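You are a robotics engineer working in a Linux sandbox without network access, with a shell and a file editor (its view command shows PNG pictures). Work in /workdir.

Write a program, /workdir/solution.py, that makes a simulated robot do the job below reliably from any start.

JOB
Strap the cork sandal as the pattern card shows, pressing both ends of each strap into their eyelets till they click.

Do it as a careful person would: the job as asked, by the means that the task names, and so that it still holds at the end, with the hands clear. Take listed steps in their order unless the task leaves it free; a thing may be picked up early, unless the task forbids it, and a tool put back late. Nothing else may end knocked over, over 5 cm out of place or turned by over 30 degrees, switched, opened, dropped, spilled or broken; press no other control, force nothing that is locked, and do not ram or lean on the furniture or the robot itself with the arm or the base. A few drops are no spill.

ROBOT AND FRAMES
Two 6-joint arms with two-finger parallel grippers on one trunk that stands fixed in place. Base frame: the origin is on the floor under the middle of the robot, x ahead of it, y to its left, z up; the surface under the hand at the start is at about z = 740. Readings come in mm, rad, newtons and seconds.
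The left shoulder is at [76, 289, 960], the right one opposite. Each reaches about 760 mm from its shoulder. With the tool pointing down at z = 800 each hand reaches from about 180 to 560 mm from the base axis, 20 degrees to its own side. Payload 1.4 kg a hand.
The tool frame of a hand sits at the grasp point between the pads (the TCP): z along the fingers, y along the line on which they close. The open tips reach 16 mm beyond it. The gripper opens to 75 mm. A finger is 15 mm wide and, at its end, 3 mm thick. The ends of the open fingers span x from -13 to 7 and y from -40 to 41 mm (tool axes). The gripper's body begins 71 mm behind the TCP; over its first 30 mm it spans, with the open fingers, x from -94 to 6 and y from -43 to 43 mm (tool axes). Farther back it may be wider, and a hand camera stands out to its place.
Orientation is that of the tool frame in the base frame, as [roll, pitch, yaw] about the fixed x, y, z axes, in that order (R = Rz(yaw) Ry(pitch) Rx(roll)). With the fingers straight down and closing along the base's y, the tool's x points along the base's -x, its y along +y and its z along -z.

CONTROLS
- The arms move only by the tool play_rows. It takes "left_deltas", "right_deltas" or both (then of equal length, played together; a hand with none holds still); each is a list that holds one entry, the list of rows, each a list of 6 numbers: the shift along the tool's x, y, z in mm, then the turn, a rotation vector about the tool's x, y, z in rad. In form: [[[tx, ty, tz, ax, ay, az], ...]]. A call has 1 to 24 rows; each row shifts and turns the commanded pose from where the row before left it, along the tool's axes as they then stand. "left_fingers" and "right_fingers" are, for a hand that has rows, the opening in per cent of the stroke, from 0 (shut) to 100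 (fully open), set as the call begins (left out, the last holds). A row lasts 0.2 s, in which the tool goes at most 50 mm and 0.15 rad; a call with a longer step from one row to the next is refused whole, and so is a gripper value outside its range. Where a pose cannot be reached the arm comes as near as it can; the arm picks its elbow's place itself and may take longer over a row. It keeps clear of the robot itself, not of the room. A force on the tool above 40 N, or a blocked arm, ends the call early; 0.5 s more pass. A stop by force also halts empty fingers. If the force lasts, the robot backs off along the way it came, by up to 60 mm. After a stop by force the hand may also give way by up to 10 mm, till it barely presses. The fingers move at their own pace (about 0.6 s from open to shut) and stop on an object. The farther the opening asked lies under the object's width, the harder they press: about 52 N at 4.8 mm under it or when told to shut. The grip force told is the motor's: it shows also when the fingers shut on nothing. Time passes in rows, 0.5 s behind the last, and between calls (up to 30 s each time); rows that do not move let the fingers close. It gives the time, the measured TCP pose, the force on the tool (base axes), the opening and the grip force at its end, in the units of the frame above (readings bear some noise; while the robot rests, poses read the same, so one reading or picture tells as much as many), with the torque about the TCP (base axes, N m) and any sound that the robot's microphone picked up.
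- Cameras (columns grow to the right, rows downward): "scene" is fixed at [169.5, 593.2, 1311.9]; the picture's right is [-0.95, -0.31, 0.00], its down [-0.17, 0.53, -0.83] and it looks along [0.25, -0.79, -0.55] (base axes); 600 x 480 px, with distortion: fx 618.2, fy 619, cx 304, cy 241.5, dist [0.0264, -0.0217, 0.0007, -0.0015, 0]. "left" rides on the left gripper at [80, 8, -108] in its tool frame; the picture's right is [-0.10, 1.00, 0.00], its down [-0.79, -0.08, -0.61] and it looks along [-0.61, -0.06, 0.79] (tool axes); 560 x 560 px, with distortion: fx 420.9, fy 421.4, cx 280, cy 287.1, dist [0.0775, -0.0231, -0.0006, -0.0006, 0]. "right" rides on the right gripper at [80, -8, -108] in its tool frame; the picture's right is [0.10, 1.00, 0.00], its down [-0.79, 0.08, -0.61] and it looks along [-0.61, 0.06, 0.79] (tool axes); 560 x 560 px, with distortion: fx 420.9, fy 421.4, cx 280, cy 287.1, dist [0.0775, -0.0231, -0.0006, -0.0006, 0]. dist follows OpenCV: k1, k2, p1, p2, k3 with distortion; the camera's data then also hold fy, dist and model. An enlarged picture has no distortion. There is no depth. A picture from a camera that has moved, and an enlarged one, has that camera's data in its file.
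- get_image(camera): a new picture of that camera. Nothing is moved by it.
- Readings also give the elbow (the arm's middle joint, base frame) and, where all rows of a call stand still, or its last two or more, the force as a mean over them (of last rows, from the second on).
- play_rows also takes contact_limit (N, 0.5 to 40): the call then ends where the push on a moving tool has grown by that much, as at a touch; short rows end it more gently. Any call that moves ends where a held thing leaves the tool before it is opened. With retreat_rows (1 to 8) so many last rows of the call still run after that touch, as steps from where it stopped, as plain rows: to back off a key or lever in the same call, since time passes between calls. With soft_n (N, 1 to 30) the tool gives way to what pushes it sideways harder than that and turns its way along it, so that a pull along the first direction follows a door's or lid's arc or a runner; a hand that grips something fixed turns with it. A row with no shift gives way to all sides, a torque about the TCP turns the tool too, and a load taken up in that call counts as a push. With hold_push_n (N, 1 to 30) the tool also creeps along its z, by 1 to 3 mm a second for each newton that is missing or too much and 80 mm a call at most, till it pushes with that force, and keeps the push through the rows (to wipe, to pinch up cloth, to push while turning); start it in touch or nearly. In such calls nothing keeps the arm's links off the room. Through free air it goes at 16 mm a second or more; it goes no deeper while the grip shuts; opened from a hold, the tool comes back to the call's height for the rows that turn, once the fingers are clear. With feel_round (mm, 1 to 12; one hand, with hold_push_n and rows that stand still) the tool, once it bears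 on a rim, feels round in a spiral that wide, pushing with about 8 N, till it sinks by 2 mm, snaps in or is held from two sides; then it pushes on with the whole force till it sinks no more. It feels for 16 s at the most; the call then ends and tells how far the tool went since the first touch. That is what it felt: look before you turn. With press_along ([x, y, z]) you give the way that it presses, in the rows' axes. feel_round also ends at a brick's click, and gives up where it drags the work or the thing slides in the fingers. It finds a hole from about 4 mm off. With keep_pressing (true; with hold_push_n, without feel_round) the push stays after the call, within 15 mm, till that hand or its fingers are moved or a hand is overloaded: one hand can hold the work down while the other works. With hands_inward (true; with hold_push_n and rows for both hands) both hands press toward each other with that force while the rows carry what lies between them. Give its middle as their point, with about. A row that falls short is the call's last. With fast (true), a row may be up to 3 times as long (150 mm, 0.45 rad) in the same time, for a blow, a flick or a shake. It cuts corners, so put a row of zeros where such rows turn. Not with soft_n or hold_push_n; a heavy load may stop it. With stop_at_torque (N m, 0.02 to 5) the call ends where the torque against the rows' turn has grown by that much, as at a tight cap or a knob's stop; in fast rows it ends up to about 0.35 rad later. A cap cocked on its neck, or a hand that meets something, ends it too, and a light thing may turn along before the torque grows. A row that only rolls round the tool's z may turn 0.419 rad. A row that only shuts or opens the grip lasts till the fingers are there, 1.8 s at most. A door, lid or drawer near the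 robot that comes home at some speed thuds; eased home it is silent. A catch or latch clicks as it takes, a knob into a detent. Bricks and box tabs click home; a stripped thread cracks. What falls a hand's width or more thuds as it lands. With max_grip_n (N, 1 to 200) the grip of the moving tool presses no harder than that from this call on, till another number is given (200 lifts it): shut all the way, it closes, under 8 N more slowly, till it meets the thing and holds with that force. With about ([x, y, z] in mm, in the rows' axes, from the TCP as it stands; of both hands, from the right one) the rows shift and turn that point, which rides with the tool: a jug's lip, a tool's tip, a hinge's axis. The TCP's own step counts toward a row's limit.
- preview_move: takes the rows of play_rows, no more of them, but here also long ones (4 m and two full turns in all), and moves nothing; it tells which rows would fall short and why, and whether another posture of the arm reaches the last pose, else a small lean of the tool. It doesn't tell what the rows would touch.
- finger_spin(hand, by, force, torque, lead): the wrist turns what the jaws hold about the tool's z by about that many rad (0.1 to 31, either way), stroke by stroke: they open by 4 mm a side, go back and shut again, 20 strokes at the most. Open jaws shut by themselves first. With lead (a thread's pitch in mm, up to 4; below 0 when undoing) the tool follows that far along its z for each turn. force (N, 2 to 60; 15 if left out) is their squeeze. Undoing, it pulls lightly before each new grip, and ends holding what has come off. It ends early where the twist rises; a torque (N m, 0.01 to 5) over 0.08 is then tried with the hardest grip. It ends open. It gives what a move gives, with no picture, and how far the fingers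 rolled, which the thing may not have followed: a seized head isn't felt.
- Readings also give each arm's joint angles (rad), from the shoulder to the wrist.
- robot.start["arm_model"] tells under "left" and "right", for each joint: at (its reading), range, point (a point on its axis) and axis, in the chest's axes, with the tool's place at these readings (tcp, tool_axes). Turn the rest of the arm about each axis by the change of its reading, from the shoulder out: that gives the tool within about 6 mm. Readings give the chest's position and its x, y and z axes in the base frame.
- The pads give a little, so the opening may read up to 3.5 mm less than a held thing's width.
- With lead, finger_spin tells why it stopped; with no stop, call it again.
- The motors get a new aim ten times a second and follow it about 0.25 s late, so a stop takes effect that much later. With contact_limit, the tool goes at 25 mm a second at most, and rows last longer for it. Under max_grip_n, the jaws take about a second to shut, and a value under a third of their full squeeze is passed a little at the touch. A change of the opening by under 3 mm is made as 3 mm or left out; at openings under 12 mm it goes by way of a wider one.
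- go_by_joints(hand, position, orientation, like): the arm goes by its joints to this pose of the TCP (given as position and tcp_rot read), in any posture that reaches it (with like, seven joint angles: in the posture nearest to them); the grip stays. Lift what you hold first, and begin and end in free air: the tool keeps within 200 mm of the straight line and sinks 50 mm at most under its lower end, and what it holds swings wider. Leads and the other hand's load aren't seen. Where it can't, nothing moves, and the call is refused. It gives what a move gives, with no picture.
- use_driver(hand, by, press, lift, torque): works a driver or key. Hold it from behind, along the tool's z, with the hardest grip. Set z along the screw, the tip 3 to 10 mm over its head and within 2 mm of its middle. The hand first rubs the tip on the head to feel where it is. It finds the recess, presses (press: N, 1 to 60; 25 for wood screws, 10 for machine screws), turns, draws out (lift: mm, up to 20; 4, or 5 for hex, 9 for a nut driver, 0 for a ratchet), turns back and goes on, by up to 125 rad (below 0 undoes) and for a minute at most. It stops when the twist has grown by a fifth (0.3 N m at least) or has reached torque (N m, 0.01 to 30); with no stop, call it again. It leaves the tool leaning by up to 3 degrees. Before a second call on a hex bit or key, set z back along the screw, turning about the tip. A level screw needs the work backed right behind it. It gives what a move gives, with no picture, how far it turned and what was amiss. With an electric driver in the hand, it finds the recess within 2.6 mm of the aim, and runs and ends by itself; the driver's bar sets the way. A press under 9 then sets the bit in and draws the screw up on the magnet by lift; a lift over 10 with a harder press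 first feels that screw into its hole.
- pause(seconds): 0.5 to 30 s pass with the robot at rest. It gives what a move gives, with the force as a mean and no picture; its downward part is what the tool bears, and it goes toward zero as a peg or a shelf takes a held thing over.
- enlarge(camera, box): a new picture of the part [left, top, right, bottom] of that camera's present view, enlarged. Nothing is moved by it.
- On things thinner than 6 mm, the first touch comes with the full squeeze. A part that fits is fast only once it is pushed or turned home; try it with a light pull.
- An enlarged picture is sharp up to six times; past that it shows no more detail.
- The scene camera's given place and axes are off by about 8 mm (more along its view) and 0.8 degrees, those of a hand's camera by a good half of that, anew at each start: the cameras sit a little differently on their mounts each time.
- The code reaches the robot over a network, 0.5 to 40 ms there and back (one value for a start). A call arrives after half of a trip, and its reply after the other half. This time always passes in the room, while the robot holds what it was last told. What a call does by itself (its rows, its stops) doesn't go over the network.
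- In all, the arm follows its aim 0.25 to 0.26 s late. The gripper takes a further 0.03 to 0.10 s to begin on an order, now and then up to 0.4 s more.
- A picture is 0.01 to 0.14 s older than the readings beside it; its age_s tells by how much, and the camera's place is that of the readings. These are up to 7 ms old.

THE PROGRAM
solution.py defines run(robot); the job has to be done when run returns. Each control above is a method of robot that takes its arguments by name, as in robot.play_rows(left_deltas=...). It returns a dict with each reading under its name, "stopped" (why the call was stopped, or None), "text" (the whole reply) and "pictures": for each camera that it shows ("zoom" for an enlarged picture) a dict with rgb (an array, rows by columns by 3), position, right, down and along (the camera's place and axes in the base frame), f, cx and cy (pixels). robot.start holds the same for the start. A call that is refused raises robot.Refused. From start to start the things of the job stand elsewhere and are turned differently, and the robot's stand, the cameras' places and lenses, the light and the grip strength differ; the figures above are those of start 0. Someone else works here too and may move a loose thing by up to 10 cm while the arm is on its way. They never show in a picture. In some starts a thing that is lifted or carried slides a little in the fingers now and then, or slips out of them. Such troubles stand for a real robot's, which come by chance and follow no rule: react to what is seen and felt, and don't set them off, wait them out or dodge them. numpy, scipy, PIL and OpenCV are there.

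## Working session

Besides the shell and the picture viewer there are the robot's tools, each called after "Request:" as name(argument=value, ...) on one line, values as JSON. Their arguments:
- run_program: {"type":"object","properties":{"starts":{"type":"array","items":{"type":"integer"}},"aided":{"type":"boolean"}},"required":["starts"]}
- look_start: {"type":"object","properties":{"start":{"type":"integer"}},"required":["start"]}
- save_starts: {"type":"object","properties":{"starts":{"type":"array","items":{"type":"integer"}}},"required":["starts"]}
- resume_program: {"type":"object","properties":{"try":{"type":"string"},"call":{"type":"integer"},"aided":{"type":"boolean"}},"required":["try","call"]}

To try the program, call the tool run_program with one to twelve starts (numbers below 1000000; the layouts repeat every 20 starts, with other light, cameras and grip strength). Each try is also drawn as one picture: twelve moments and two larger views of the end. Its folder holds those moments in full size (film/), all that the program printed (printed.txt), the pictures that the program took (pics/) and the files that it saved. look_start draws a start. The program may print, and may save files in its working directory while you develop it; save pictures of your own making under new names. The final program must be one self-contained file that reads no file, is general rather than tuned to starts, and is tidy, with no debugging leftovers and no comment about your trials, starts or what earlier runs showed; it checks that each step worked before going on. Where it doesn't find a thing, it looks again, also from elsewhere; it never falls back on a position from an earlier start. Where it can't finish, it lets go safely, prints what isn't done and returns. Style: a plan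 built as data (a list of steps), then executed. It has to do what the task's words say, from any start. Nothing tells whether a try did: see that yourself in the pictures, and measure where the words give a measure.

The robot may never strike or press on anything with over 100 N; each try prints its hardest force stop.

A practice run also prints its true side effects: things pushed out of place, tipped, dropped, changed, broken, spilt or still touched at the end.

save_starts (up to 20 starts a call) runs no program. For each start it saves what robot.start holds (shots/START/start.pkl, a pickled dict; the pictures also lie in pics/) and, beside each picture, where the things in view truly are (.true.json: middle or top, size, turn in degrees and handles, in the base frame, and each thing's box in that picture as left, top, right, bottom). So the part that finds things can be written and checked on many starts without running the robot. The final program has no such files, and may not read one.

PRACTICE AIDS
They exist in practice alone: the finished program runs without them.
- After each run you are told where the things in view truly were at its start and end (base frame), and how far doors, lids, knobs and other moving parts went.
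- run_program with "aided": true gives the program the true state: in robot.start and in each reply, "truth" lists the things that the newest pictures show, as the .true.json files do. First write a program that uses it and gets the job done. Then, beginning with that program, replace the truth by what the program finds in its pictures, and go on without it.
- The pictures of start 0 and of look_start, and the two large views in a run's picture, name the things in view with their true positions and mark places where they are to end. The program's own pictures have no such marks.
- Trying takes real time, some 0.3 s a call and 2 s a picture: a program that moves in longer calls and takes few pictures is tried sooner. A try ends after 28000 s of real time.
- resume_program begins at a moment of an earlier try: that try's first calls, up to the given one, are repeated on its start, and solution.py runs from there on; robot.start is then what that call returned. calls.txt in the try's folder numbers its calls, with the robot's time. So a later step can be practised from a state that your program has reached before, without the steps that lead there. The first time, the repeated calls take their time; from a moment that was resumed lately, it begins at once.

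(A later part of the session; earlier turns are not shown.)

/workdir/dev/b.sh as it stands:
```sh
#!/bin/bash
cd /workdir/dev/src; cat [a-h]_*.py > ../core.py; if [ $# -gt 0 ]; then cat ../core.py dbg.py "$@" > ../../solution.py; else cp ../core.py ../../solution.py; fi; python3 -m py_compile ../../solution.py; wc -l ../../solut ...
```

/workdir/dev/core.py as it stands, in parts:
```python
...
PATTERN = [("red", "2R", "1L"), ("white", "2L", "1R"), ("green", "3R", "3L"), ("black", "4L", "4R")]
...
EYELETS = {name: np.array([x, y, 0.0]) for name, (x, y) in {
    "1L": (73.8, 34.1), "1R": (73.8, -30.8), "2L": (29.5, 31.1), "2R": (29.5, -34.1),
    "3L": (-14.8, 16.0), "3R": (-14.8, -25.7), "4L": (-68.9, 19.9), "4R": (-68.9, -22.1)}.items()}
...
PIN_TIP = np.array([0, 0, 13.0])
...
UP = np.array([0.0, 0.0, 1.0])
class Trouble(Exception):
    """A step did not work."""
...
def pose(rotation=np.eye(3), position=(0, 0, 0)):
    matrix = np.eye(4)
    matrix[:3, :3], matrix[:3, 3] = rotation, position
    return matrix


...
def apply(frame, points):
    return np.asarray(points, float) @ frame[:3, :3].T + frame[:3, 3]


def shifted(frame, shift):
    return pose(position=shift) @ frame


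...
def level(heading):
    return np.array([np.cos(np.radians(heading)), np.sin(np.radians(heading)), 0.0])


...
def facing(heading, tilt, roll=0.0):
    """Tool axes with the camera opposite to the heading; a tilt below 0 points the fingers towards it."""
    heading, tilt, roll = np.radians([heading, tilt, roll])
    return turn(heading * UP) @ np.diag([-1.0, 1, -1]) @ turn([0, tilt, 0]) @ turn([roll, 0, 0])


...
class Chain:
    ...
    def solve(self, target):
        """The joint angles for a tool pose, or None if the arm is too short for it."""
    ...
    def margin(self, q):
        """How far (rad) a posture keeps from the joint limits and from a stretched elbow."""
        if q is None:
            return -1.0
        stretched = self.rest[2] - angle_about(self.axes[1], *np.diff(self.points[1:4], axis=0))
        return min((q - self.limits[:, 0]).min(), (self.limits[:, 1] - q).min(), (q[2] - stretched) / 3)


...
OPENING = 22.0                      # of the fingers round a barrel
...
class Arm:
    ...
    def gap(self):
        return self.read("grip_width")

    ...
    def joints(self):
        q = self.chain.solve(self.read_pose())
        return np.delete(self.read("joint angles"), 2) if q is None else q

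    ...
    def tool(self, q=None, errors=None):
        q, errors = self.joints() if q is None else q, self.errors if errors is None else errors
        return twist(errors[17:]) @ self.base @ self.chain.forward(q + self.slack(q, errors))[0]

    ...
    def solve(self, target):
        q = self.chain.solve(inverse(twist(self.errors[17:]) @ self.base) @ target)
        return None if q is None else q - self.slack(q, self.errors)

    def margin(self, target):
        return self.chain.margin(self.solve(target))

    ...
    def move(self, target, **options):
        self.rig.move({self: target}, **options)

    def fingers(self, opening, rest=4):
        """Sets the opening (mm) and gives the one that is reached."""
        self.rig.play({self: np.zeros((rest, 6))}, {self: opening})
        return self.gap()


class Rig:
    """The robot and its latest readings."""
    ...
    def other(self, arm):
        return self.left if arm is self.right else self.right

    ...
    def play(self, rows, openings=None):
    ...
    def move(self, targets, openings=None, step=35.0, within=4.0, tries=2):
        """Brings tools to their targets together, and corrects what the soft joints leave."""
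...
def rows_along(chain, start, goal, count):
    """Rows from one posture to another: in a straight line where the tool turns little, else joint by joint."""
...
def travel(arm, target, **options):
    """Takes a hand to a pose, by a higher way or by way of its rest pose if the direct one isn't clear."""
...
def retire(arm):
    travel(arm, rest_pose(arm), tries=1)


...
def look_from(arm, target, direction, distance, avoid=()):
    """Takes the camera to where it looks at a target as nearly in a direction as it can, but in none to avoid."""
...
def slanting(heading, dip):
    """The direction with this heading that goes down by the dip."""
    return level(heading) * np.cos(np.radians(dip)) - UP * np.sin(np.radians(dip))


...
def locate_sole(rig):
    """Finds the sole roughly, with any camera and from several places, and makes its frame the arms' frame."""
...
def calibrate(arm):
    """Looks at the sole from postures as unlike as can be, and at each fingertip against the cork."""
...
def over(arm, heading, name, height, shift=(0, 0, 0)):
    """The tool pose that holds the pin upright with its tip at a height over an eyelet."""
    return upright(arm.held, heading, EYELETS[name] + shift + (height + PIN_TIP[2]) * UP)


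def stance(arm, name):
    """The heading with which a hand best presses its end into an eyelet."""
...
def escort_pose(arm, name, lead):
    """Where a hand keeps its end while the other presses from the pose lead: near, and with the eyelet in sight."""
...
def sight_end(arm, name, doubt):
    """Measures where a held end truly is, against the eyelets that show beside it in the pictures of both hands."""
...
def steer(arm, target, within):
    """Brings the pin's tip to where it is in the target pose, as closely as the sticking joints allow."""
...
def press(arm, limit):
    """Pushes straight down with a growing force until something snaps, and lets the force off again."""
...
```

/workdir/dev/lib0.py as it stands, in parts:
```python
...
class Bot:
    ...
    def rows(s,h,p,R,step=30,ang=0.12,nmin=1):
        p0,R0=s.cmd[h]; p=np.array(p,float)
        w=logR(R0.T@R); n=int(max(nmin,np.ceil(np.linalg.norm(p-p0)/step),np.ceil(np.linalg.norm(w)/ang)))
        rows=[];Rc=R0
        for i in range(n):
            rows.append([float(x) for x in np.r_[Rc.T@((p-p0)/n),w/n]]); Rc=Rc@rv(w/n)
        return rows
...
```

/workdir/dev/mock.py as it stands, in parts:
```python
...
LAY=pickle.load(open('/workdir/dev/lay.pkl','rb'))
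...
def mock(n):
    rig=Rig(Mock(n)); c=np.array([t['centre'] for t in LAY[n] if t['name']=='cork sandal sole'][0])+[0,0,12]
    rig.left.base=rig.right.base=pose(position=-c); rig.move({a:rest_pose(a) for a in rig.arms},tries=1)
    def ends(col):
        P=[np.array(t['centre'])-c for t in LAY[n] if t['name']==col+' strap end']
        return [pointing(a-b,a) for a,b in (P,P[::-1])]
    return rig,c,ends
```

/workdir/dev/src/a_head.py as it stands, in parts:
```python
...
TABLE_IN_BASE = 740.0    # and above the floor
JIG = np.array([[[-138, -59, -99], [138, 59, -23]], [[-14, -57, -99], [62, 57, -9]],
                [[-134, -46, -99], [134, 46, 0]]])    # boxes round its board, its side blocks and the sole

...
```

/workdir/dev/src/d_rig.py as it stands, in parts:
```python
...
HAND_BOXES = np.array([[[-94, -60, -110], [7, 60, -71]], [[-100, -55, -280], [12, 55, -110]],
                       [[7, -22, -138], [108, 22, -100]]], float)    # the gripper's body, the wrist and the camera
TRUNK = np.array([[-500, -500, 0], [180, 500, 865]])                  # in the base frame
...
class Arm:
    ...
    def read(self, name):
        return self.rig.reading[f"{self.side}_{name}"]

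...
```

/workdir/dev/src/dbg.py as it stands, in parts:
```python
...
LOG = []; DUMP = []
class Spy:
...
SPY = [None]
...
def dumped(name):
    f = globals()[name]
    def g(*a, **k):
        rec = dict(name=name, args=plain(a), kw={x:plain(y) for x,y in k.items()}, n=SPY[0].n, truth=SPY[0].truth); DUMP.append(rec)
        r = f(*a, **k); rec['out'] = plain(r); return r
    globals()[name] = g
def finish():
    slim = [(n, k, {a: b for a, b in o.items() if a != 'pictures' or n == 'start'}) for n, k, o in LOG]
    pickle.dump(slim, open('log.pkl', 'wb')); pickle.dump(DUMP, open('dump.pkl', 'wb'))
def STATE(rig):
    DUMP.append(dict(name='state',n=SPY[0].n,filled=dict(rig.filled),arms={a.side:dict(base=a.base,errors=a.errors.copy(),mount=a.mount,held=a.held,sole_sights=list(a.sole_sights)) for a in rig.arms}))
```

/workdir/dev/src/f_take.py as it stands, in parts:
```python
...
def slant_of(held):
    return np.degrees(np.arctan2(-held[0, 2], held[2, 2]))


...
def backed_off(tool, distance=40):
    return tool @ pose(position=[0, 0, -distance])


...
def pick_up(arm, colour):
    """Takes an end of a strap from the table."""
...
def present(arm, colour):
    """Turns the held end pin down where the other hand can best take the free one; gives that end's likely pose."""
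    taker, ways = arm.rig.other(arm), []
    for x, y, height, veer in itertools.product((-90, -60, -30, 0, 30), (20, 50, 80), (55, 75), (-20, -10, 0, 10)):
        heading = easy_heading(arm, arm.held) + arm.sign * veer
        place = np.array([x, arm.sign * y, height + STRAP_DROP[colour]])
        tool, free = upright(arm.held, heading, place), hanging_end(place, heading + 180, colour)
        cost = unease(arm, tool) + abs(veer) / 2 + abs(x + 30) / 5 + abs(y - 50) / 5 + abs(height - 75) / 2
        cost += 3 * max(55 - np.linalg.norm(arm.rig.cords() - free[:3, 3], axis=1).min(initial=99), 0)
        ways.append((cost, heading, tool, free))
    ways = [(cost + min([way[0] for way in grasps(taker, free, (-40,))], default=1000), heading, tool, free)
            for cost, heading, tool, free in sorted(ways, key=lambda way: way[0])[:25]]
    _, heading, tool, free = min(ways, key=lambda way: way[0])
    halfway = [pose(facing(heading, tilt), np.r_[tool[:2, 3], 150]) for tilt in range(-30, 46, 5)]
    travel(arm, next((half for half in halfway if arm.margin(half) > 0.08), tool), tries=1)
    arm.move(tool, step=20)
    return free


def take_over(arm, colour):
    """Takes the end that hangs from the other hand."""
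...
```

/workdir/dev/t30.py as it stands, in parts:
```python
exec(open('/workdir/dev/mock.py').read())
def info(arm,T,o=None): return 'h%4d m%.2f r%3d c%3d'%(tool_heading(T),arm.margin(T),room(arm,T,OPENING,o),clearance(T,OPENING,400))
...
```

View /workdir/view/m.png

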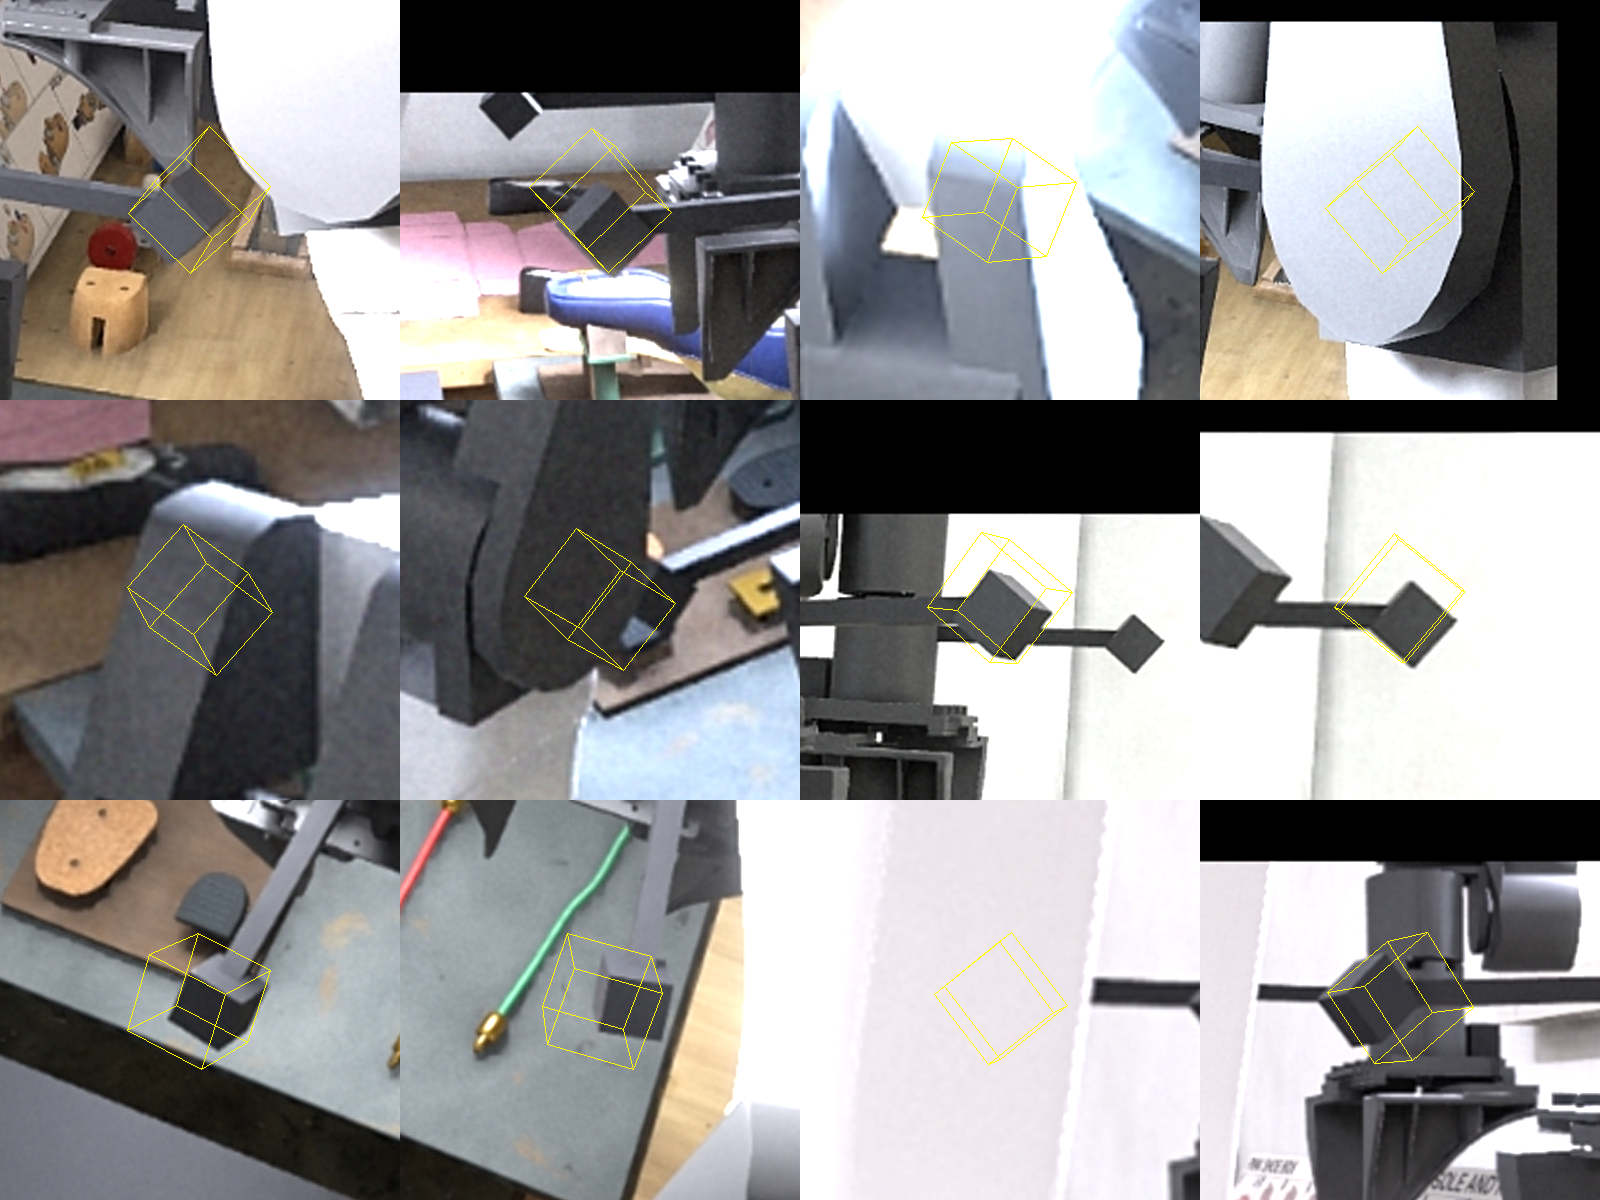

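```bash
cd /workdir; python3 - <<'E'
p='/workdir/dev/src/d_rig.py'; s=open(p).read()
s=s.replace('''                       [[7, -22, -138], [108, 22, -100]]], float)    # the gripper's body, the wrist and the camera''','''                       [[7, -17, -127], [99, 17, -107]]], float)    # the gripper's body, the wrist and the camera''')
open(p,'w').write(s)
p='/workdir/dev/src/a_head.py'; s=open(p).read()
s=s.replace('''JIG = np.array([[[-138, -59, -99], [138, 59, -23]], [[-14, -57, -99], [62, 57, -9]],
                [[-134, -46, -99], [134, 46, 0]]])    # boxes round its board, its side blocks and the sole''','''JIG = np.array([[[-138, -59, -99], [138, 59, -23]], [[-14, -57, -99], [62, 57, -9]], [[-14, -46, -99], [134, 46, 0]],
                [[-134, -39, -99], [0, 39, 0]]])    # boxes round its board, its side blocks and the sole's two halves''')
open(p,'w').write(s)
p='/workdir/dev/mock.py'; s=open(p).read()
s=s.replace("c=np.array([t['centre'] for t in LAY[n] if t['name']=='cork sandal sole'][0])+[0,0,12]","c=np.array([t['centre'] for t in LAY[n] if t['name']=='cork sandal sole']+[[385 if n==16 else 485,-69 if n==16 else -119,760]])[0]+[0,0,12]")
s=s.replace("        return [pointing","        if len(P)<2: P.append(P[0]-[196,0,0])\n        return [pointing")
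open(p,'w').write(s)
E
dev/b.sh; (python3 dev/t30.py 2 7 8 11 13 > /tmp/a.txt 2>&1 & python3 dev/t30.py 1 15 17 18 12 >/tmp/b.txt 2>&1; wait; cat /tmp/a.txt /tmp/b.txt)
```

```text
1192 ../../solution.py
layout 2 [ 485 -119  772]
red   pick  36 y-130 spin  0 h  -2 m0.53 r185 c  2 | pres [-87. -31. 121.] h -74 m0.47 r171 c 97 | take  19 spin  5 h -64 m0.31 r 37 c 75
        first h -87 m0.34 r 32 c  3 | escort h -14 m0.32 r 32 c 51 aside 44 at [-4. 85. 50.] | second h -48 m0.22 r 64 c  4 | obs aside 71 dip 29 dist 320 sight 11 t4
white pick  36 y 212 spin  0 h   1 m0.48 r117 c  2 | pres [-27.  91. 144.] h  75 m0.29 r106 c125 | take  12 spin  0 h  74 m0.47 r 39 c 76
        first h  78 m0.15 r 18 c  3 | escort h   5 m0.61 r 31 c 51 aside -47 at [-32. -79.  50.] | second h  59 m0.42 r 11 c  4 | obs aside -83 dip 29 dist 320 sight 13 t5
green pick  48 y-170 spin  0 h  22 m0.60 r 75 c  2 | pres [-29. -61. 165.] h -84 m0.34 r 93 c141 | take  15 spin  8 h -49 m0.32 r 28 c 74
        first h -78 m0.37 r 20 c  3 | escort h  -5 m0.40 r 32 c 51 aside 44 at [-18.  83.  50.] | second h -51 m0.38 r 23 c  4 | obs aside 74 dip 29 dist 320 sight 12 t5
black pick  37 y 138 spin  0 h   0 m0.35 r 43 c  2 | pres [-85.  60. 191.] h  65 m0.30 r 94 c167 | take   4 spin -1 h  53 m0.70 r 45 c 76
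        first h  66 m0.31 r 26 c  3 | escort h   5 m0.57 r 21 c 71 aside -43 at [-59. -61.  70.] | second h  51 m0.69 r 22 c  4 | obs aside -74 dip 29 dist 320 sight 12 t8
layout 7 [335.  31. 772.]
red   pick  31 y-109 spin  0 h -12 m0.62 r 80 c  2 | pres [-25. -30. 121.] h -65 m0.42 r 94 c 97 | take   7 spin  0 h -65 m0.62 r 40 c 76
        first h -75 m0.31 r 41 c  3 | escort h -14 m0.69 r 21 c 71 aside 32 at [-7. 85. 70.] | second h -51 m0.66 r 63 c  4 | obs aside 74 dip 29 dist 320 sight 12 t5
white pick  22 y 206 spin  0 h  29 m0.69 r 69 c  2 | pres [-24.  59. 144.] h  54 m0.35 r 89 c120 | take   2 spin  0 h  54 m0.57 r 39 c 76
        first h  84 m0.30 r 19 c  3 | escort h  14 m0.63 r 21 c 71 aside -41 at [ -9. -85.  70.] | second h  59 m0.59 r 11 c  4 | obs aside -83 dip 29 dist 320 sight 13 t5
green pick  37 y-159 spin  0 h   0 m0.65 r 64 c  2 | pres [-25. -60. 165.] h -64 m0.53 r 94 c141 | take   7 spin  3 h -53 m0.69 r 40 c 76
        first h -72 m0.28 r 18 c  3 | escort h  -5 m0.62 r 13 c 71 aside 43 at [-40.  75.  70.] | second h -57 m0.58 r 25 c  4 | obs aside -69 dip 29 dist 320 sight 13 t7
black pick  38 y 150 spin  0 h  -1 m0.67 r 56 c  2 | pres [-25.  60. 191.] h  64 m0.37 r 92 c167 | take   4 spin -1 h  53 m0.68 r 36 c 76
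        first h  75 m0.34 r 29 c  3 | escort h   5 m0.68 r 13 c 71 aside -41 at [-22. -82.  70.] | second h  87 m0.69 r 21 c  4 | obs aside 64 dip 43 dist 320 sight 9 t7
layout 8 [ 435. -119.  772.]
red   pick  35 y -95 spin  0 h  -4 m0.67 r 92 c  2 | pres [-57. -31. 121.] h -74 m0.52 r151 c 97 | take  12 spin  0 h -75 m0.32 r 40 c 76
        first h -75 m0.35 r 35 c  3 | escort h  -5 m0.39 r 29 c 51 aside 41 at [-22.  82.  50.] | second h -51 m0.34 r 63 c  4 | obs aside 74 dip 29 dist 320 sight 12 t4
white pick  39 y 198 spin  0 h  -4 m0.60 r 82 c  2 | pres [-25.  60. 144.] h  65 m0.31 r 95 c120 | take   7 spin  0 h  65 m0.59 r 39 c 76
        first h  72 m0.25 r 16 c  3 | escort h   5 m0.69 r 29 c 51 aside -43 at [-40. -75.  50.] | second h  59 m0.52 r 11 c  4 | obs aside -83 dip 29 dist 320 sight 13 t5
green pick  30 y-196 spin  0 h -13 m0.63 r 81 c  2 | pres [-27. -31. 165.] h -74 m0.31 r 82 c141 | take  11 spin  6 h -51 m0.44 r 35 c 75
        first h -78 m0.48 r 20 c  3 | escort h  -5 m0.46 r 31 c 51 aside 47 at [-32.  79.  50.] | second h -51 m0.46 r 23 c  4 | obs aside 74 dip 29 dist 320 sight 12 t6
black pick 100 y  75 spin-12 h -12 m0.45 r 16 c  0 | pres [-55.  60. 191.] h  65 m0.35 r 90 c167 | take   4 spin -1 h  53 m0.63 r 45 c 76
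        first h  63 m0.31 r 24 c  2 | escort h  95 m0.60 r 56 c 71 aside 21 at [-39. -76.  70.] | second h  51 m0.54 r 22 c  4 | obs aside -74 dip 29 dist 320 sight 12 t7
layout 11 [335. -69. 772.]
red   pick  47 y -82 spin  0 h  20 m0.61 r 81 c  2 | pres [-27. -31. 121.] h -74 m0.58 r 83 c 97 | take  12 spin  0 h -75 m0.50 r 40 c 76
        first h -75 m0.57 r 41 c  3 | escort h -14 m0.58 r 21 c 71 aside 32 at [-7. 85. 70.] | second h -51 m0.56 r 63 c  4 | obs aside 74 dip 29 dist 320 sight 12 t5
white pick  20 y 213 spin  0 h  33 m0.60 r 71 c  2 | pres [-24.  59. 144.] h  54 m0.47 r 89 c120 | take   2 spin  0 h  54 m0.68 r 39 c 76
        first h  69 m0.33 r 15 c  3 | escort h  14 m0.60 r 18 c 71 aside -28 at [-16. -83.  70.] | second h  59 m0.66 r 11 c  4 | obs aside -83 dip 29 dist 320 sight 13 t6
green pick  33 y-130 spin  0 h  -7 m0.52 r 28 c  2 | pres [-27. -61. 165.] h -74 m0.53 r 91 c141 | take  11 spin  6 h -51 m0.57 r 35 c 75
        first h -78 m0.55 r 20 c  3 | escort h  -5 m0.60 r 13 c 71 aside 47 at [-32.  79.  70.] | second h -57 m0.64 r 25 c  4 | obs aside -79 dip 43 dist 320 sight 9 t6
black pick  40 y 120 spin  0 h  -5 m0.63 r 32 c  2 | pres [-25.  60. 191.] h  65 m0.39 r 92 c167 | take   4 spin -1 h  53 m0.50 r 36 c 76
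        first h  59 m0.33 r 23 c  1 | escort h  95 m0.46 r 22 c 71 aside 23 at [-42. -74.  70.] | second h  87 m0.45 r 21 c  4 | obs aside 64 dip 43 dist 320 sight 9 t8
layout 13 [335. -69. 772.]
red   pick  72 y -95 spin  0 h  -8 m0.44 r 10 c  2 | pres [-27. -31. 121.] h -74 m0.58 r 83 c 97 | take  12 spin  0 h -75 m0.50 r 40 c 76
        first h -75 m0.57 r 41 c  3 | escort h -14 m0.58 r 21 c 71 aside 32 at [-7. 85. 70.] | second h -51 m0.56 r 63 c  4 | obs aside 74 dip 29 dist 320 sight 12 t5
white pick  31 y 191 spin  0 h  12 m0.68 r 66 c  2 | pres [-24.  59. 145.] h  54 m0.47 r 89 c120 | take   2 spin  0 h  54 m0.68 r 39 c 76
        first h  69 m0.33 r 15 c  3 | escort h  14 m0.60 r 18 c 71 aside -28 at [-16. -83.  70.] | second h  59 m0.66 r 11 c  4 | obs aside -83 dip 29 dist 319 sight 13 t6
green pick  27 y-229 spin  0 h -19 m0.52 r 81 c  2 | pres [-27. -61. 165.] h -74 m0.54 r 91 c141 | take  11 spin  6 h -51 m0.57 r 35 c 75
        first h -78 m0.55 r 20 c  3 | escort h  -5 m0.60 r 13 c 71 aside 43 at [-18.  83.  70.] | second h -57 m0.64 r 25 c  4 | obs aside -69 dip 29 dist 320 sight 13 t6
black pick  84 y 108 spin -6 h   9 m0.62 r 11 c  1 | pres [-25.  60. 191.] h  65 m0.39 r 92 c167 | take   4 spin -1 h  53 m0.50 r 36 c 76
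        first h  59 m0.33 r 23 c  1 | escort h  95 m0.46 r 22 c 71 aside 23 at [-42. -74.  70.] | second h  87 m0.45 r 21 c  4 | obs aside 64 dip 43 dist 320 sight 9 t8
layout 1 [385.  31. 772.]
red   pick  77 y -75 spin 12 h  -2 m0.62 r 65 c  0 | pres [-55. -30. 121.] h -65 m0.45 r114 c 96 | take   7 spin  0 h -65 m0.60 r 40 c 76
        first h -75 m0.37 r 35 c  3 | escort h  -5 m0.65 r 29 c 51 aside 41 at [-22.  82.  50.] | second h -51 m0.59 r 63 c  4 | obs aside 74 dip 29 dist 320 sight 12 t5
white pick  38 y 137 spin  0 h  -1 m0.68 r 43 c  2 | pres [-27.  61. 144.] h  74 m0.55 r 93 c120 | take  12 spin  0 h  74 m0.50 r 39 c 76
        first h  84 m0.34 r 19 c  3 | escort h  14 m0.58 r 32 c 71 aside -41 at [ -9. -85.  70.] | second h  59 m0.52 r 11 c  4 | obs aside -83 dip 29 dist 320 sight 13 t6
green pick  40 y-123 spin  0 h   5 m0.66 r 34 c  2 | pres [-27. -61. 165.] h -75 m0.35 r 95 c140 | take  11 spin  6 h -51 m0.64 r 35 c 75
        first h -75 m0.29 r 19 c  3 | escort h  -5 m0.69 r 17 c 71 aside 41 at [-22.  82.  70.] | second h -51 m0.69 r 23 c  4 | obs aside 74 dip 29 dist 320 sight 12 t7
black pick 127 y  79 spin-12 h   0 m0.66 r  7 c  0 | pres [-57.  61. 191.] h  74 m0.53 r 92 c167 | take   5 spin -2 h  51 m0.66 r 34 c 76
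        first h  75 m0.42 r 29 c  3 | escort h   5 m0.66 r 13 c 71 aside -41 at [-22. -82.  70.] | second h  63 m0.69 r 20 c  4 | obs aside 63 dip 29 dist 320 sight 13 t7
layout 15 [385.  31. 772.]
red   pick  37 y-125 spin  0 h   0 m0.66 r 81 c  2 | pres [-25. -30. 121.] h -64 m0.47 r144 c 97 | take   7 spin  0 h -65 m0.57 r 40 c 76
        first h -75 m0.37 r 35 c  3 | escort h  -5 m0.65 r 29 c 51 aside 41 at [-22.  82.  50.] | second h -51 m0.59 r 63 c  4 | obs aside 74 dip 29 dist 320 sight 12 t5
white pick  32 y 229 spin  0 h   9 m0.68 r 81 c  2 | pres [-27.  61. 144.] h  74 m0.55 r 93 c120 | take  12 spin  0 h  74 m0.50 r 39 c 76
        first h  84 m0.34 r 19 c  3 | escort h   5 m0.59 r 26 c 51 aside -50 at [-23. -82.  50.] | second h  59 m0.52 r 11 c  4 | obs aside -83 dip 29 dist 320 sight 13 t5
green pick  31 y-207 spin  0 h -12 m0.70 r 81 c  2 | pres [-27. -61. 165.] h -75 m0.35 r 95 c141 | take  11 spin  6 h -51 m0.64 r 35 c 75
        first h -75 m0.29 r 19 c  3 | escort h  -5 m0.69 r 17 c 71 aside 41 at [-22.  82.  70.] | second h -51 m0.69 r 23 c  4 | obs aside 74 dip 29 dist 320 sight 12 t7
black pick  35 y 134 spin  0 h   4 m0.56 r 32 c  2 | pres [-57.  61. 191.] h  74 m0.53 r 92 c167 | take   5 spin -2 h  51 m0.66 r 34 c 76
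        first h  75 m0.42 r 29 c  3 | escort h   5 m0.66 r 13 c 71 aside -44 at [-36. -77.  70.] | second h  63 m0.69 r 20 c  4 | obs aside 63 dip 29 dist 320 sight 13 t7
layout 17 [385. -69. 772.]
red   pick  32 y-121 spin  0 h  -9 m0.64 r 81 c  2 | pres [-27. -31. 121.] h -74 m0.57 r131 c 96 | take  12 spin  0 h -75 m0.44 r 40 c 76
        first h -75 m0.48 r 35 c  3 | escort h  -5 m0.53 r 29 c 51 aside 41 at [-22.  82.  50.] | second h -51 m0.49 r 63 c  4 | obs aside 74 dip 29 dist 320 sight 12 t4
white pick  16 y 202 spin  0 h  41 m0.37 r 45 c  2 | pres [-24.  59. 145.] h  54 m0.35 r 89 c120 | take   2 spin  0 h  54 m0.63 r 39 c 76
        first h  72 m0.32 r 16 c  3 | escort h   5 m0.70 r 29 c 51 aside -43 at [-40. -75.  50.] | second h  59 m0.59 r 11 c  4 | obs aside -83 dip 29 dist 319 sight 13 t6
green pick  30 y-237 spin  0 h -13 m0.70 r 81 c  2 | pres [-27. -61. 165.] h -74 m0.46 r 95 c140 | take  11 spin  6 h -51 m0.53 r 35 c 75
        first h -78 m0.58 r 20 c  3 | escort h -14 m0.59 r 21 c 71 aside 37 at [-18.  83.  70.] | second h -51 m0.59 r 23 c  4 | obs aside 74 dip 29 dist 320 sight 12 t6
black pick  51 y  81 spin  0 h -28 m0.55 r 21 c  2 | pres [-25.  60. 191.] h  64 m0.42 r 92 c167 | take   4 spin -1 h  53 m0.65 r 36 c 76
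        first h  63 m0.36 r 24 c  2 | escort h  95 m0.65 r 45 c 71 aside 21 at [-39. -76.  70.] | second h  63 m0.48 r 20 c  4 | obs aside 63 dip 29 dist 320 sight 13 t7
layout 18 [435.  31. 772.]
red   pick  37 y -81 spin  0 h   0 m0.53 r107 c  2 | pres [-55. -30. 121.] h -64 m0.43 r164 c 97 | take   7 spin  0 h -65 m0.54 r 40 c 76
        first h -75 m0.35 r 35 c  3 | escort h  -5 m0.60 r 29 c 51 aside 41 at [-22.  82.  50.] | second h -51 m0.51 r 63 c  4 | obs aside 74 dip 29 dist 320 sight 12 t5
white pick  33 y 192 spin  0 h   7 m0.61 r 93 c  2 | pres [-27.  61. 144.] h  74 m0.46 r 93 c120 | take  12 spin  0 h  74 m0.43 r 39 c 76
        first h  84 m0.37 r 19 c  3 | escort h  14 m0.52 r 32 c 71 aside -41 at [ -9. -85.  70.] | second h  59 m0.43 r 11 c  4 | obs aside -83 dip 29 dist 320 sight 13 t5
green pick  48 y-153 spin  0 h  21 m0.53 r 72 c  2 | pres [-27. -61. 165.] h -75 m0.41 r 95 c141 | take  11 spin  6 h -51 m0.59 r 35 c 75
        first h -75 m0.35 r 19 c  3 | escort h  -5 m0.66 r 29 c 51 aside 41 at [-22.  82.  50.] | second h -51 m0.63 r 23 c  4 | obs aside 74 dip 29 dist 320 sight 12 t6
black pick  41 y 107 spin  0 h  -8 m0.59 r 24 c  2 | pres [-57.  61. 191.] h  74 m0.43 r 92 c167 | take   5 spin -2 h  51 m0.61 r 39 c 76
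        first h  75 m0.48 r 29 c  3 | escort h  14 m0.64 r 22 c 71 aside -32 at [ -7. -85.  70.] | second h  51 m0.64 r 22 c  4 | obs aside -74 dip 29 dist 320 sight 12 t7
layout 12 [ 485 -119  772]
red   pick  45 y -91 spin  0 h  15 m0.64 r110 c  2 | pres [-87. -31. 121.] h -74 m0.47 r171 c 97 | take  19 spin  5 h -64 m0.31 r 37 c 75
        first h -87 m0.34 r 32 c  3 | escort h -14 m0.32 r 32 c 51 aside 44 at [-4. 85. 50.] | second h -48 m0.22 r 64 c  4 | obs aside 71 dip 29 dist 320 sight 11 t4
white pick  37 y 205 spin  0 h   0 m0.43 r111 c  2 | pres [-27.  91. 144.] h  75 m0.29 r106 c125 | take  12 spin  0 h  74 m0.47 r 39 c 76
        first h  78 m0.15 r 18 c  3 | escort h   5 m0.61 r 31 c 51 aside -47 at [-32. -79.  50.] | second h  59 m0.42 r 11 c  4 | obs aside -83 dip 29 dist 320 sight 13 t5
green pick  30 y-239 spin  0 h -14 m0.51 r118 c  2 | pres [-29. -61. 165.] h -84 m0.34 r 93 c141 | take  15 spin  8 h -49 m0.32 r 28 c 74
        first h -78 m0.37 r 20 c  3 | escort h  -5 m0.40 r 32 c 51 aside 44 at [-18.  83.  50.] | second h -51 m0.38 r 23 c  4 | obs aside 74 dip 29 dist 320 sight 12 t5
black pick  41 y 121 spin  0 h  -7 m0.38 r 35 c  2 | pres [-85.  60. 191.] h  65 m0.30 r 94 c167 | take   4 spin -1 h  53 m0.70 r 45 c 76
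        first h  66 m0.31 r 26 c  3 | escort h   5 m0.57 r 21 c 71 aside -43 at [-59. -61.  70.] | second h  51 m0.69 r 22 c  4 | obs aside -74 dip 29 dist 320 sight 12 t7
```

```bash
cd /workdir; python3 - <<'E'
p='/workdir/dev/src/f_take.py'; s=open(p).read()
s=s.replace('''    halfway = [pose(facing(heading, tilt), np.r_[tool[:2, 3], 150]) for tilt in range(-30, 46, 5)]
    travel(arm, next((half for half in halfway if arm.margin(half) > 0.08), tool), tries=1)
    arm.move(tool, step=20)
''','''    beside = [pose(facing(heading, tilt), [tool[0, 3], arm.sign * 130, max(tool[2, 3], 150)]) for tilt in range(-30, 46, 5)]
    beside = [stop for stop in beside if arm.margin(stop) > 0.08]
    for stop in beside[:1] + beside[-1:] + [tool]:
        travel(arm, stop, step=25, tries=1)
''')
open(p,'w').write(s)
E
cat > dev/src/x4.py <<'E'
for n in ('find_ends','refit','measure_end'): dumped(n)
def tru(rig,colour):
    B=[np.array(t['centre']) for _,_,o in LOG for t in (o.get('truth') or []) if t['name']=='cork sandal sole']
    return [((np.array(t['centre'])-B[0]-[0,0,12]).tolist(),t.get('tilt')) for t in rig.robot.truth or [] if t['name']==colour+' strap end'] if B else ''
def look(arm,name,doubt,colour,tag):
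    pred=apply(arm.tool()@arm.held,PIN_TIP)-EYELETS[name]
    e=sight_end(arm,name,doubt); tip=apply(e,PIN_TIP)-EYELETS[name]; o=DUMP[-1]['out']
    print(' ',SPY[0].n,tag,'pred',pred,'tip',tip,'axis',np.degrees(e[:2,2]),np.array(o[1]).round(),o[2],np.array(arm.read('force')),tru(arm.rig,colour)); return tip
def insert(arm,name,heading,colour):
    rig=arm.rig; fw=-np.sign(slant_of(arm.held))*level(heading); side=np.cross(UP,fw); STATE(rig)
    look(arm,name,3,colour,'hover')
    for attempt in range(4):
        for k in range(3):
            steer(arm,over(arm,heading,name,3,-0.7*fw),0.6)
            tip=look(arm,name,1,colour,'aim')
            if np.linalg.norm((tip+0.7*fw)[:2])<0.9: break
        T=arm.tool(); q=arm.joints(); rows=[]
        for k in range(1,11):
            q2=arm.solve(shifted(T,-UP*(tip[2]+4)*k/10+side*(1.5*(-1)**k if 3<k<10 else 0))); rows.append(rows_along(arm.chain,q,q2,1)[0]); q=q2
        rig.play({arm:np.array(rows)})
        tip=look(arm,name,1.5,colour,'peck')
        if tip[2]<0.0 and np.linalg.norm(tip[:2])<1.3:
            ok=press(arm,28); look(arm,name,3,colour,'pressed %s'%ok)
            if ok: break
        arm.move(shifted(arm.tool(),6*UP),tries=1)
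    else: raise Trouble('no')
    rig.filled[name]=colour; arm.fingers(OPENING); arm.held=None; arm.move(backed_off(arm.tool(),50),step=10,tries=1)
def run(robot):
    robot = SPY[0] = Spy(robot); rig = Rig(robot)
    try:
        locate_sole(rig)
        for arm in rig.arms: calibrate(arm)
        STATE(rig)
        for colour,A,B in PATTERN:
            a=rig.left if A[1]=='L' else rig.right; b=rig.other(a)
            pick_up(a,colour); print(colour,'picked',a.gap(),a.held[:3,3],robot.n); STATE(rig)
            take_over(b,colour); print('taken',b.gap(),b.held[:3,3],slant_of(b.held),robot.n); STATE(rig)
            h=stance(a,A); E=escort_pose(b,A,over(a,h,A,0)); hover=over(a,h,A,10,22*level(h))
            rig.move({a:shifted(hover,45*UP),b:shifted(E,20*UP)},step=15,tries=1); rig.move({a:hover,b:E},step=12)
            insert(a,A,h,colour)
            h=stance(b,B); a.fingers(50,1); retire(a)
            hover=over(b,h,B,10,-12*level(h)); b.move(shifted(hover,35*UP-15*level(h)),step=15,tries=1); b.move(hover,step=12)
            look_from(a,EYELETS[B],slanting(h-a.sign*70,30),260)
            insert(b,B,h,colour); retire(a); retire(b); print('done',colour,robot.n,rig.reading['t'],time.process_time())
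    except Exception: traceback.print_exc()
    finish()
E
dev/b.sh x4.py
```

```text
1275 ../../solution.py
```

Request:
run_program(starts=[0,9,2], aided=true)

```text
start 0: the program ran to its end; ended at 94 s after 55 calls; force stops 1, the hardest at 44 N; side effects: none; picture: runs/024_start0/film.png
truly, at the start (base frame, mm): red strap middle [291.0, -170.0, 744.0]; red strap end middle [215.0, -192.0, 746.0], turned -73.0 degrees; red strap end middle [366.0, -147.0, 746.0], turned -73.0 degrees; white strap middle [290.0, 94.0, 744.0]; white strap end middle [203.0, 106.0, 746.0], turned -98.0 degrees; white strap end middle [378.0, 82.0, 746.0], turned -98.0 degrees; green strap middle [424.0, -238.0, 744.0]; green strap end middle [326.0, -235.0, 746.0], turned -92.0 degrees; green strap end middle [522.0, -240.0, 746.0], turned -92.0 degrees; black strap middle [317.0, 39.0, 743.0]; black strap end middle [211.0, 6.0, 746.0], turned -73.0 degrees; black strap end middle [422.0, 72.0, 746.0], turned -73.0 degrees; heel plate middle [324.0, 214.0, 759.0], turned 180.0 degrees; heel tip middle [246.0, 214.0, 762.0], turned 180.0 degrees; block heel middle [399.0, 214.0, 764.0], turned 180.0 degrees; cork sandal sole middle [335.0, -69.0, 760.0], turned 0.0 degrees
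truly, at the end (base frame, mm): red strap middle [291.0, -170.0, 744.0]; red strap end middle [215.0, -192.0, 746.0], turned -73.0 degrees; red strap end middle [366.0, -147.0, 746.0], turned -73.0 degrees; white strap middle [290.0, 94.0, 744.0]; white strap end middle [203.0, 106.0, 746.0], turned -98.0 degrees; white strap end middle [378.0, 82.0, 746.0], turned -98.0 degrees; green strap middle [424.0, -238.0, 744.0]; green strap end middle [326.0, -235.0, 746.0], turned -92.0 degrees; green strap end middle [522.0, -240.0, 746.0], turned -92.0 degrees; black strap middle [317.0, 39.0, 743.0]; black strap end middle [211.0, 6.0, 746.0], turned -73.0 degrees; cork sandal sole middle [335.0, -69.0, 760.0], turned 0.0 degrees; parts board middle [325.0, 262.0, 752.0], turned -90.0 degrees; heel tip middle [246.0, 214.0, 762.0], turned 180.0 degrees; heel plate middle [324.0, 214.0, 759.0], turned 180.0 degrees; pattern card middle [559.0, -20.0, 860.0], turned -92.0 degrees
   [55] ['stopped in row 1 (right hand): the force on the tool passed its limit at 44 N (the readings are from after the stop); the commanded pose is now the measured one']
Traceback (most recent call last):
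  File "solution.py", line 1265, in run
    pick_up(a,colour); print(colour,'picked',a.gap(),a.held[:3,3],robot.n); STATE(rig)
    ~~~~~~~^^^^^^^^^^
  File "solution.py", line 1044, in pick_up
    grip(arm, end, held, views)
    ~~~~^^^^^^^^^^^^^^^^^^^^^^^
  File "solution.py", line 1023, in grip
    arm.move(approach(end, held, distance), step=6, within=within, tries=3)
    ~~~~~~~~^^^^^^^^^^^^^^^^^^^^^^^^^^^^^^^^^^^^^^^^^^^^^^^^^^^^^^^^^^^^^^^
  File "solution.py", line 674, in move
    self.rig.move({self: target}, **options)
    ~~~~~~~~~~~~~^^^^^^^^^^^^^^^^^^^^^^^^^^^
  File "solution.py", line 729, in move
    self.play(rows, openings)
    ~~~~~~~~~^^^^^^^^^^^^^^^^
  File "solution.py", line 716, in play
    raise Trouble(self.reading["stopped"])
<run_path>.Trouble: stopped in row 1 (right hand): the force on the tool passed its limit at 44 N (the readings are from after the stop); the commanded pose is now the measured one

start 9: the program ran to its end; ended at 106 s after 61 calls; force stops 1, the hardest at 42 N; side effects: none; picture: runs/024_start9/film.png
truly, at the start (base frame, mm): red strap middle [425.0, -52.0, 744.0]; red strap end middle [346.0, -63.0, 746.0], turned -82.0 degrees; red strap end middle [503.0, -41.0, 746.0], turned -82.0 degrees; white strap middle [408.0, 228.0, 744.0]; white strap end middle [322.0, 208.0, 746.0], turned -77.0 degrees; white strap end middle [494.0, 248.0, 746.0], turned -77.0 degrees; green strap middle [437.0, -161.0, 744.0]; green strap end middle [340.0, -177.0, 746.0], turned -80.0 degrees; green strap end middle [533.0, -144.0, 746.0], turned -80.0 degrees; black strap middle [426.0, 159.0, 743.0]; black strap end middle [315.0, 153.0, 746.0], turned -87.0 degrees; black strap end middle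 [536.0, 165.0, 746.0], turned -87.0 degrees; heel tip middle [346.0, 314.0, 762.0], turned 180.0 degrees; heel plate middle [424.0, 314.0, 759.0], turned 180.0 degrees; cork sandal sole middle [435.0, 31.0, 760.0], turned 0.0 degrees; cork filler middle [357.0, 402.0, 759.0], turned -180.0 degrees
truly, at the end (base frame, mm): red strap middle [425.0, -52.0, 744.0]; red strap end middle [346.0, -63.0, 746.0], turned -82.0 degrees; red strap end middle [503.0, -41.0, 746.0], turned -82.0 degrees; white strap middle [408.0, 228.0, 744.0]; white strap end middle [322.0, 208.0, 746.0], turned -77.0 degrees; white strap end middle [494.0, 248.0, 746.0], turned -77.0 degrees; green strap middle [437.0, -161.0, 744.0]; green strap end middle [340.0, -177.0, 746.0], turned -80.0 degrees; green strap end middle [533.0, -144.0, 746.0], turned -80.0 degrees; black strap middle [426.0, 159.0, 743.0]; black strap end middle [315.0, 153.0, 746.0], turned -87.0 degrees; black strap end middle [536.0, 165.0, 746.0], turned -87.0 degrees; cork sandal sole middle [435.0, 31.0, 760.0], turned 0.0 degrees; pattern card middle [668.0, -48.0, 860.0], turned -90.0 degrees; heel tip middle [346.0, 314.0, 762.0], turned 180.0 degrees; cork filler middle [357.0, 402.0, 759.0], turned -180.0 degrees
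   [61] ['stopped in row 2 (right hand): the force on the tool passed its limit at 42 N (the readings are from after the stop); the commanded pose is now the measured one']
Traceback (most recent call last):
  File "solution.py", line 1265, in run
    pick_up(a,colour); print(colour,'picked',a.gap(),a.held[:3,3],robot.n); STATE(rig)
    ~~~~~~~^^^^^^^^^^
  File "solution.py", line 1044, in pick_up
    grip(arm, end, held, views)
    ~~~~^^^^^^^^^^^^^^^^^^^^^^^
  File "solution.py", line 1023, in grip
    arm.move(approach(end, held, distance), step=6, within=within, tries=3)
    ~~~~~~~~^^^^^^^^^^^^^^^^^^^^^^^^^^^^^^^^^^^^^^^^^^^^^^^^^^^^^^^^^^^^^^^
  File "solution.py", line 674, in move
    self.rig.move({self: target}, **options)
    ~~~~~~~~~~~~~^^^^^^^^^^^^^^^^^^^^^^^^^^^
  File "solution.py", line 729, in move
    self.play(rows, openings)
    ~~~~~~~~~^^^^^^^^^^^^^^^^
  File "solution.py", line 716, in play
    raise Trouble(self.reading["stopped"])
<run_path>.Trouble: stopped in row 2 (right hand): the force on the tool passed its limit at 42 N (the readings are from after the stop); the commanded pose is now the measured one

start 2: the program ran to its end; ended at 135 s after 89 calls; force stops 0; side effects: sa red strap b is still touched; picture: runs/024_start2/film.png
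truly, at the start (base frame, mm): red strap middle [509.0, -245.0, 744.0]; red strap end middle [430.0, -241.0, 746.0], turned -93.0 degrees; red strap end middle [588.0, -249.0, 746.0], turned -93.0 degrees; white strap middle [476.0, 90.0, 744.0]; white strap end middle [388.0, 89.0, 746.0], turned -89.0 degrees; white strap end middle [564.0, 93.0, 746.0], turned -89.0 degrees; green strap middle [450.0, -327.0, 744.0]; green strap end middle [359.0, -364.0, 746.0], turned -68.0 degrees; green strap end middle [540.0, -289.0, 746.0], turned -68.0 degrees; black strap middle [479.0, 18.0, 743.0]; black strap end middle [369.0, 18.0, 746.0], turned -90.0 degrees; black strap end middle [590.0, 19.0, 746.0], turned -90.0 degrees; unsoled court shoe middle [475.0, 371.0, 830.0], turned -180.0 degrees; stretcher handle middle [300.0, -538.0, 766.0], turned 90.0 degrees; leather sole middle [475.0, 495.0, 782.0], turned -180.0 degrees; spindle rest middle [300.0, -640.0, 752.0], turned -90.0 degrees
truly, at the end (base frame, mm): red strap middle [386.0, -98.0, 902.0]; red strap end middle [375.0, -45.0, 854.0], turned -178.0 degrees; red strap end middle [396.0, -140.0, 884.0], turned -153.0 degrees; white strap middle [476.0, 90.0, 744.0]; white strap end middle [564.0, 93.0, 746.0], turned -89.0 degrees; green strap middle [450.0, -327.0, 744.0]; green strap end middle [359.0, -364.0, 746.0], turned -68.0 degrees; green strap end middle [540.0, -289.0, 746.0], turned -68.0 degrees; black strap middle [479.0, 18.0, 743.0]; black strap end middle [369.0, 18.0, 746.0], turned -90.0 degrees; black strap end middle [590.0, 19.0, 746.0], turned -90.0 degrees; cork sandal sole middle [485.0, -119.0, 760.0], turned 0.0 degrees; heel plate middle [474.0, 164.0, 759.0], turned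 180.0 degrees; block heel middle [549.0, 164.0, 764.0], turned 180.0 degrees; parts board middle [475.0, 212.0, 752.0], turned -90.0 degrees; pattern card middle [714.0, -117.0, 860.0], turned -92.0 degrees
red picked 10.7 [-1.64  0.   17.61] 71
Traceback (most recent call last):
  File "solution.py", line 1266, in run
    take_over(b,colour); print('taken',b.gap(),b.held[:3,3],slant_of(b.held),robot.n); STATE(rig)
    ~~~~~~~~~^^^^^^^^^^
  File "solution.py", line 1089, in take_over
    grip(arm, end, held, views)
    ~~~~^^^^^^^^^^^^^^^^^^^^^^^
  File "solution.py", line 1023, in grip
    arm.move(approach(end, held, distance), step=6, within=within, tries=3)
    ~~~~~~~~^^^^^^^^^^^^^^^^^^^^^^^^^^^^^^^^^^^^^^^^^^^^^^^^^^^^^^^^^^^^^^^
  File "solution.py", line 674, in move
    self.rig.move({self: target}, **options)
    ~~~~~~~~~~~~~^^^^^^^^^^^^^^^^^^^^^^^^^^^
  File "solution.py", line 735, in move
    raise Trouble("a hand fell short of its pose")
<run_path>.Trouble: a hand fell short of its pose
```

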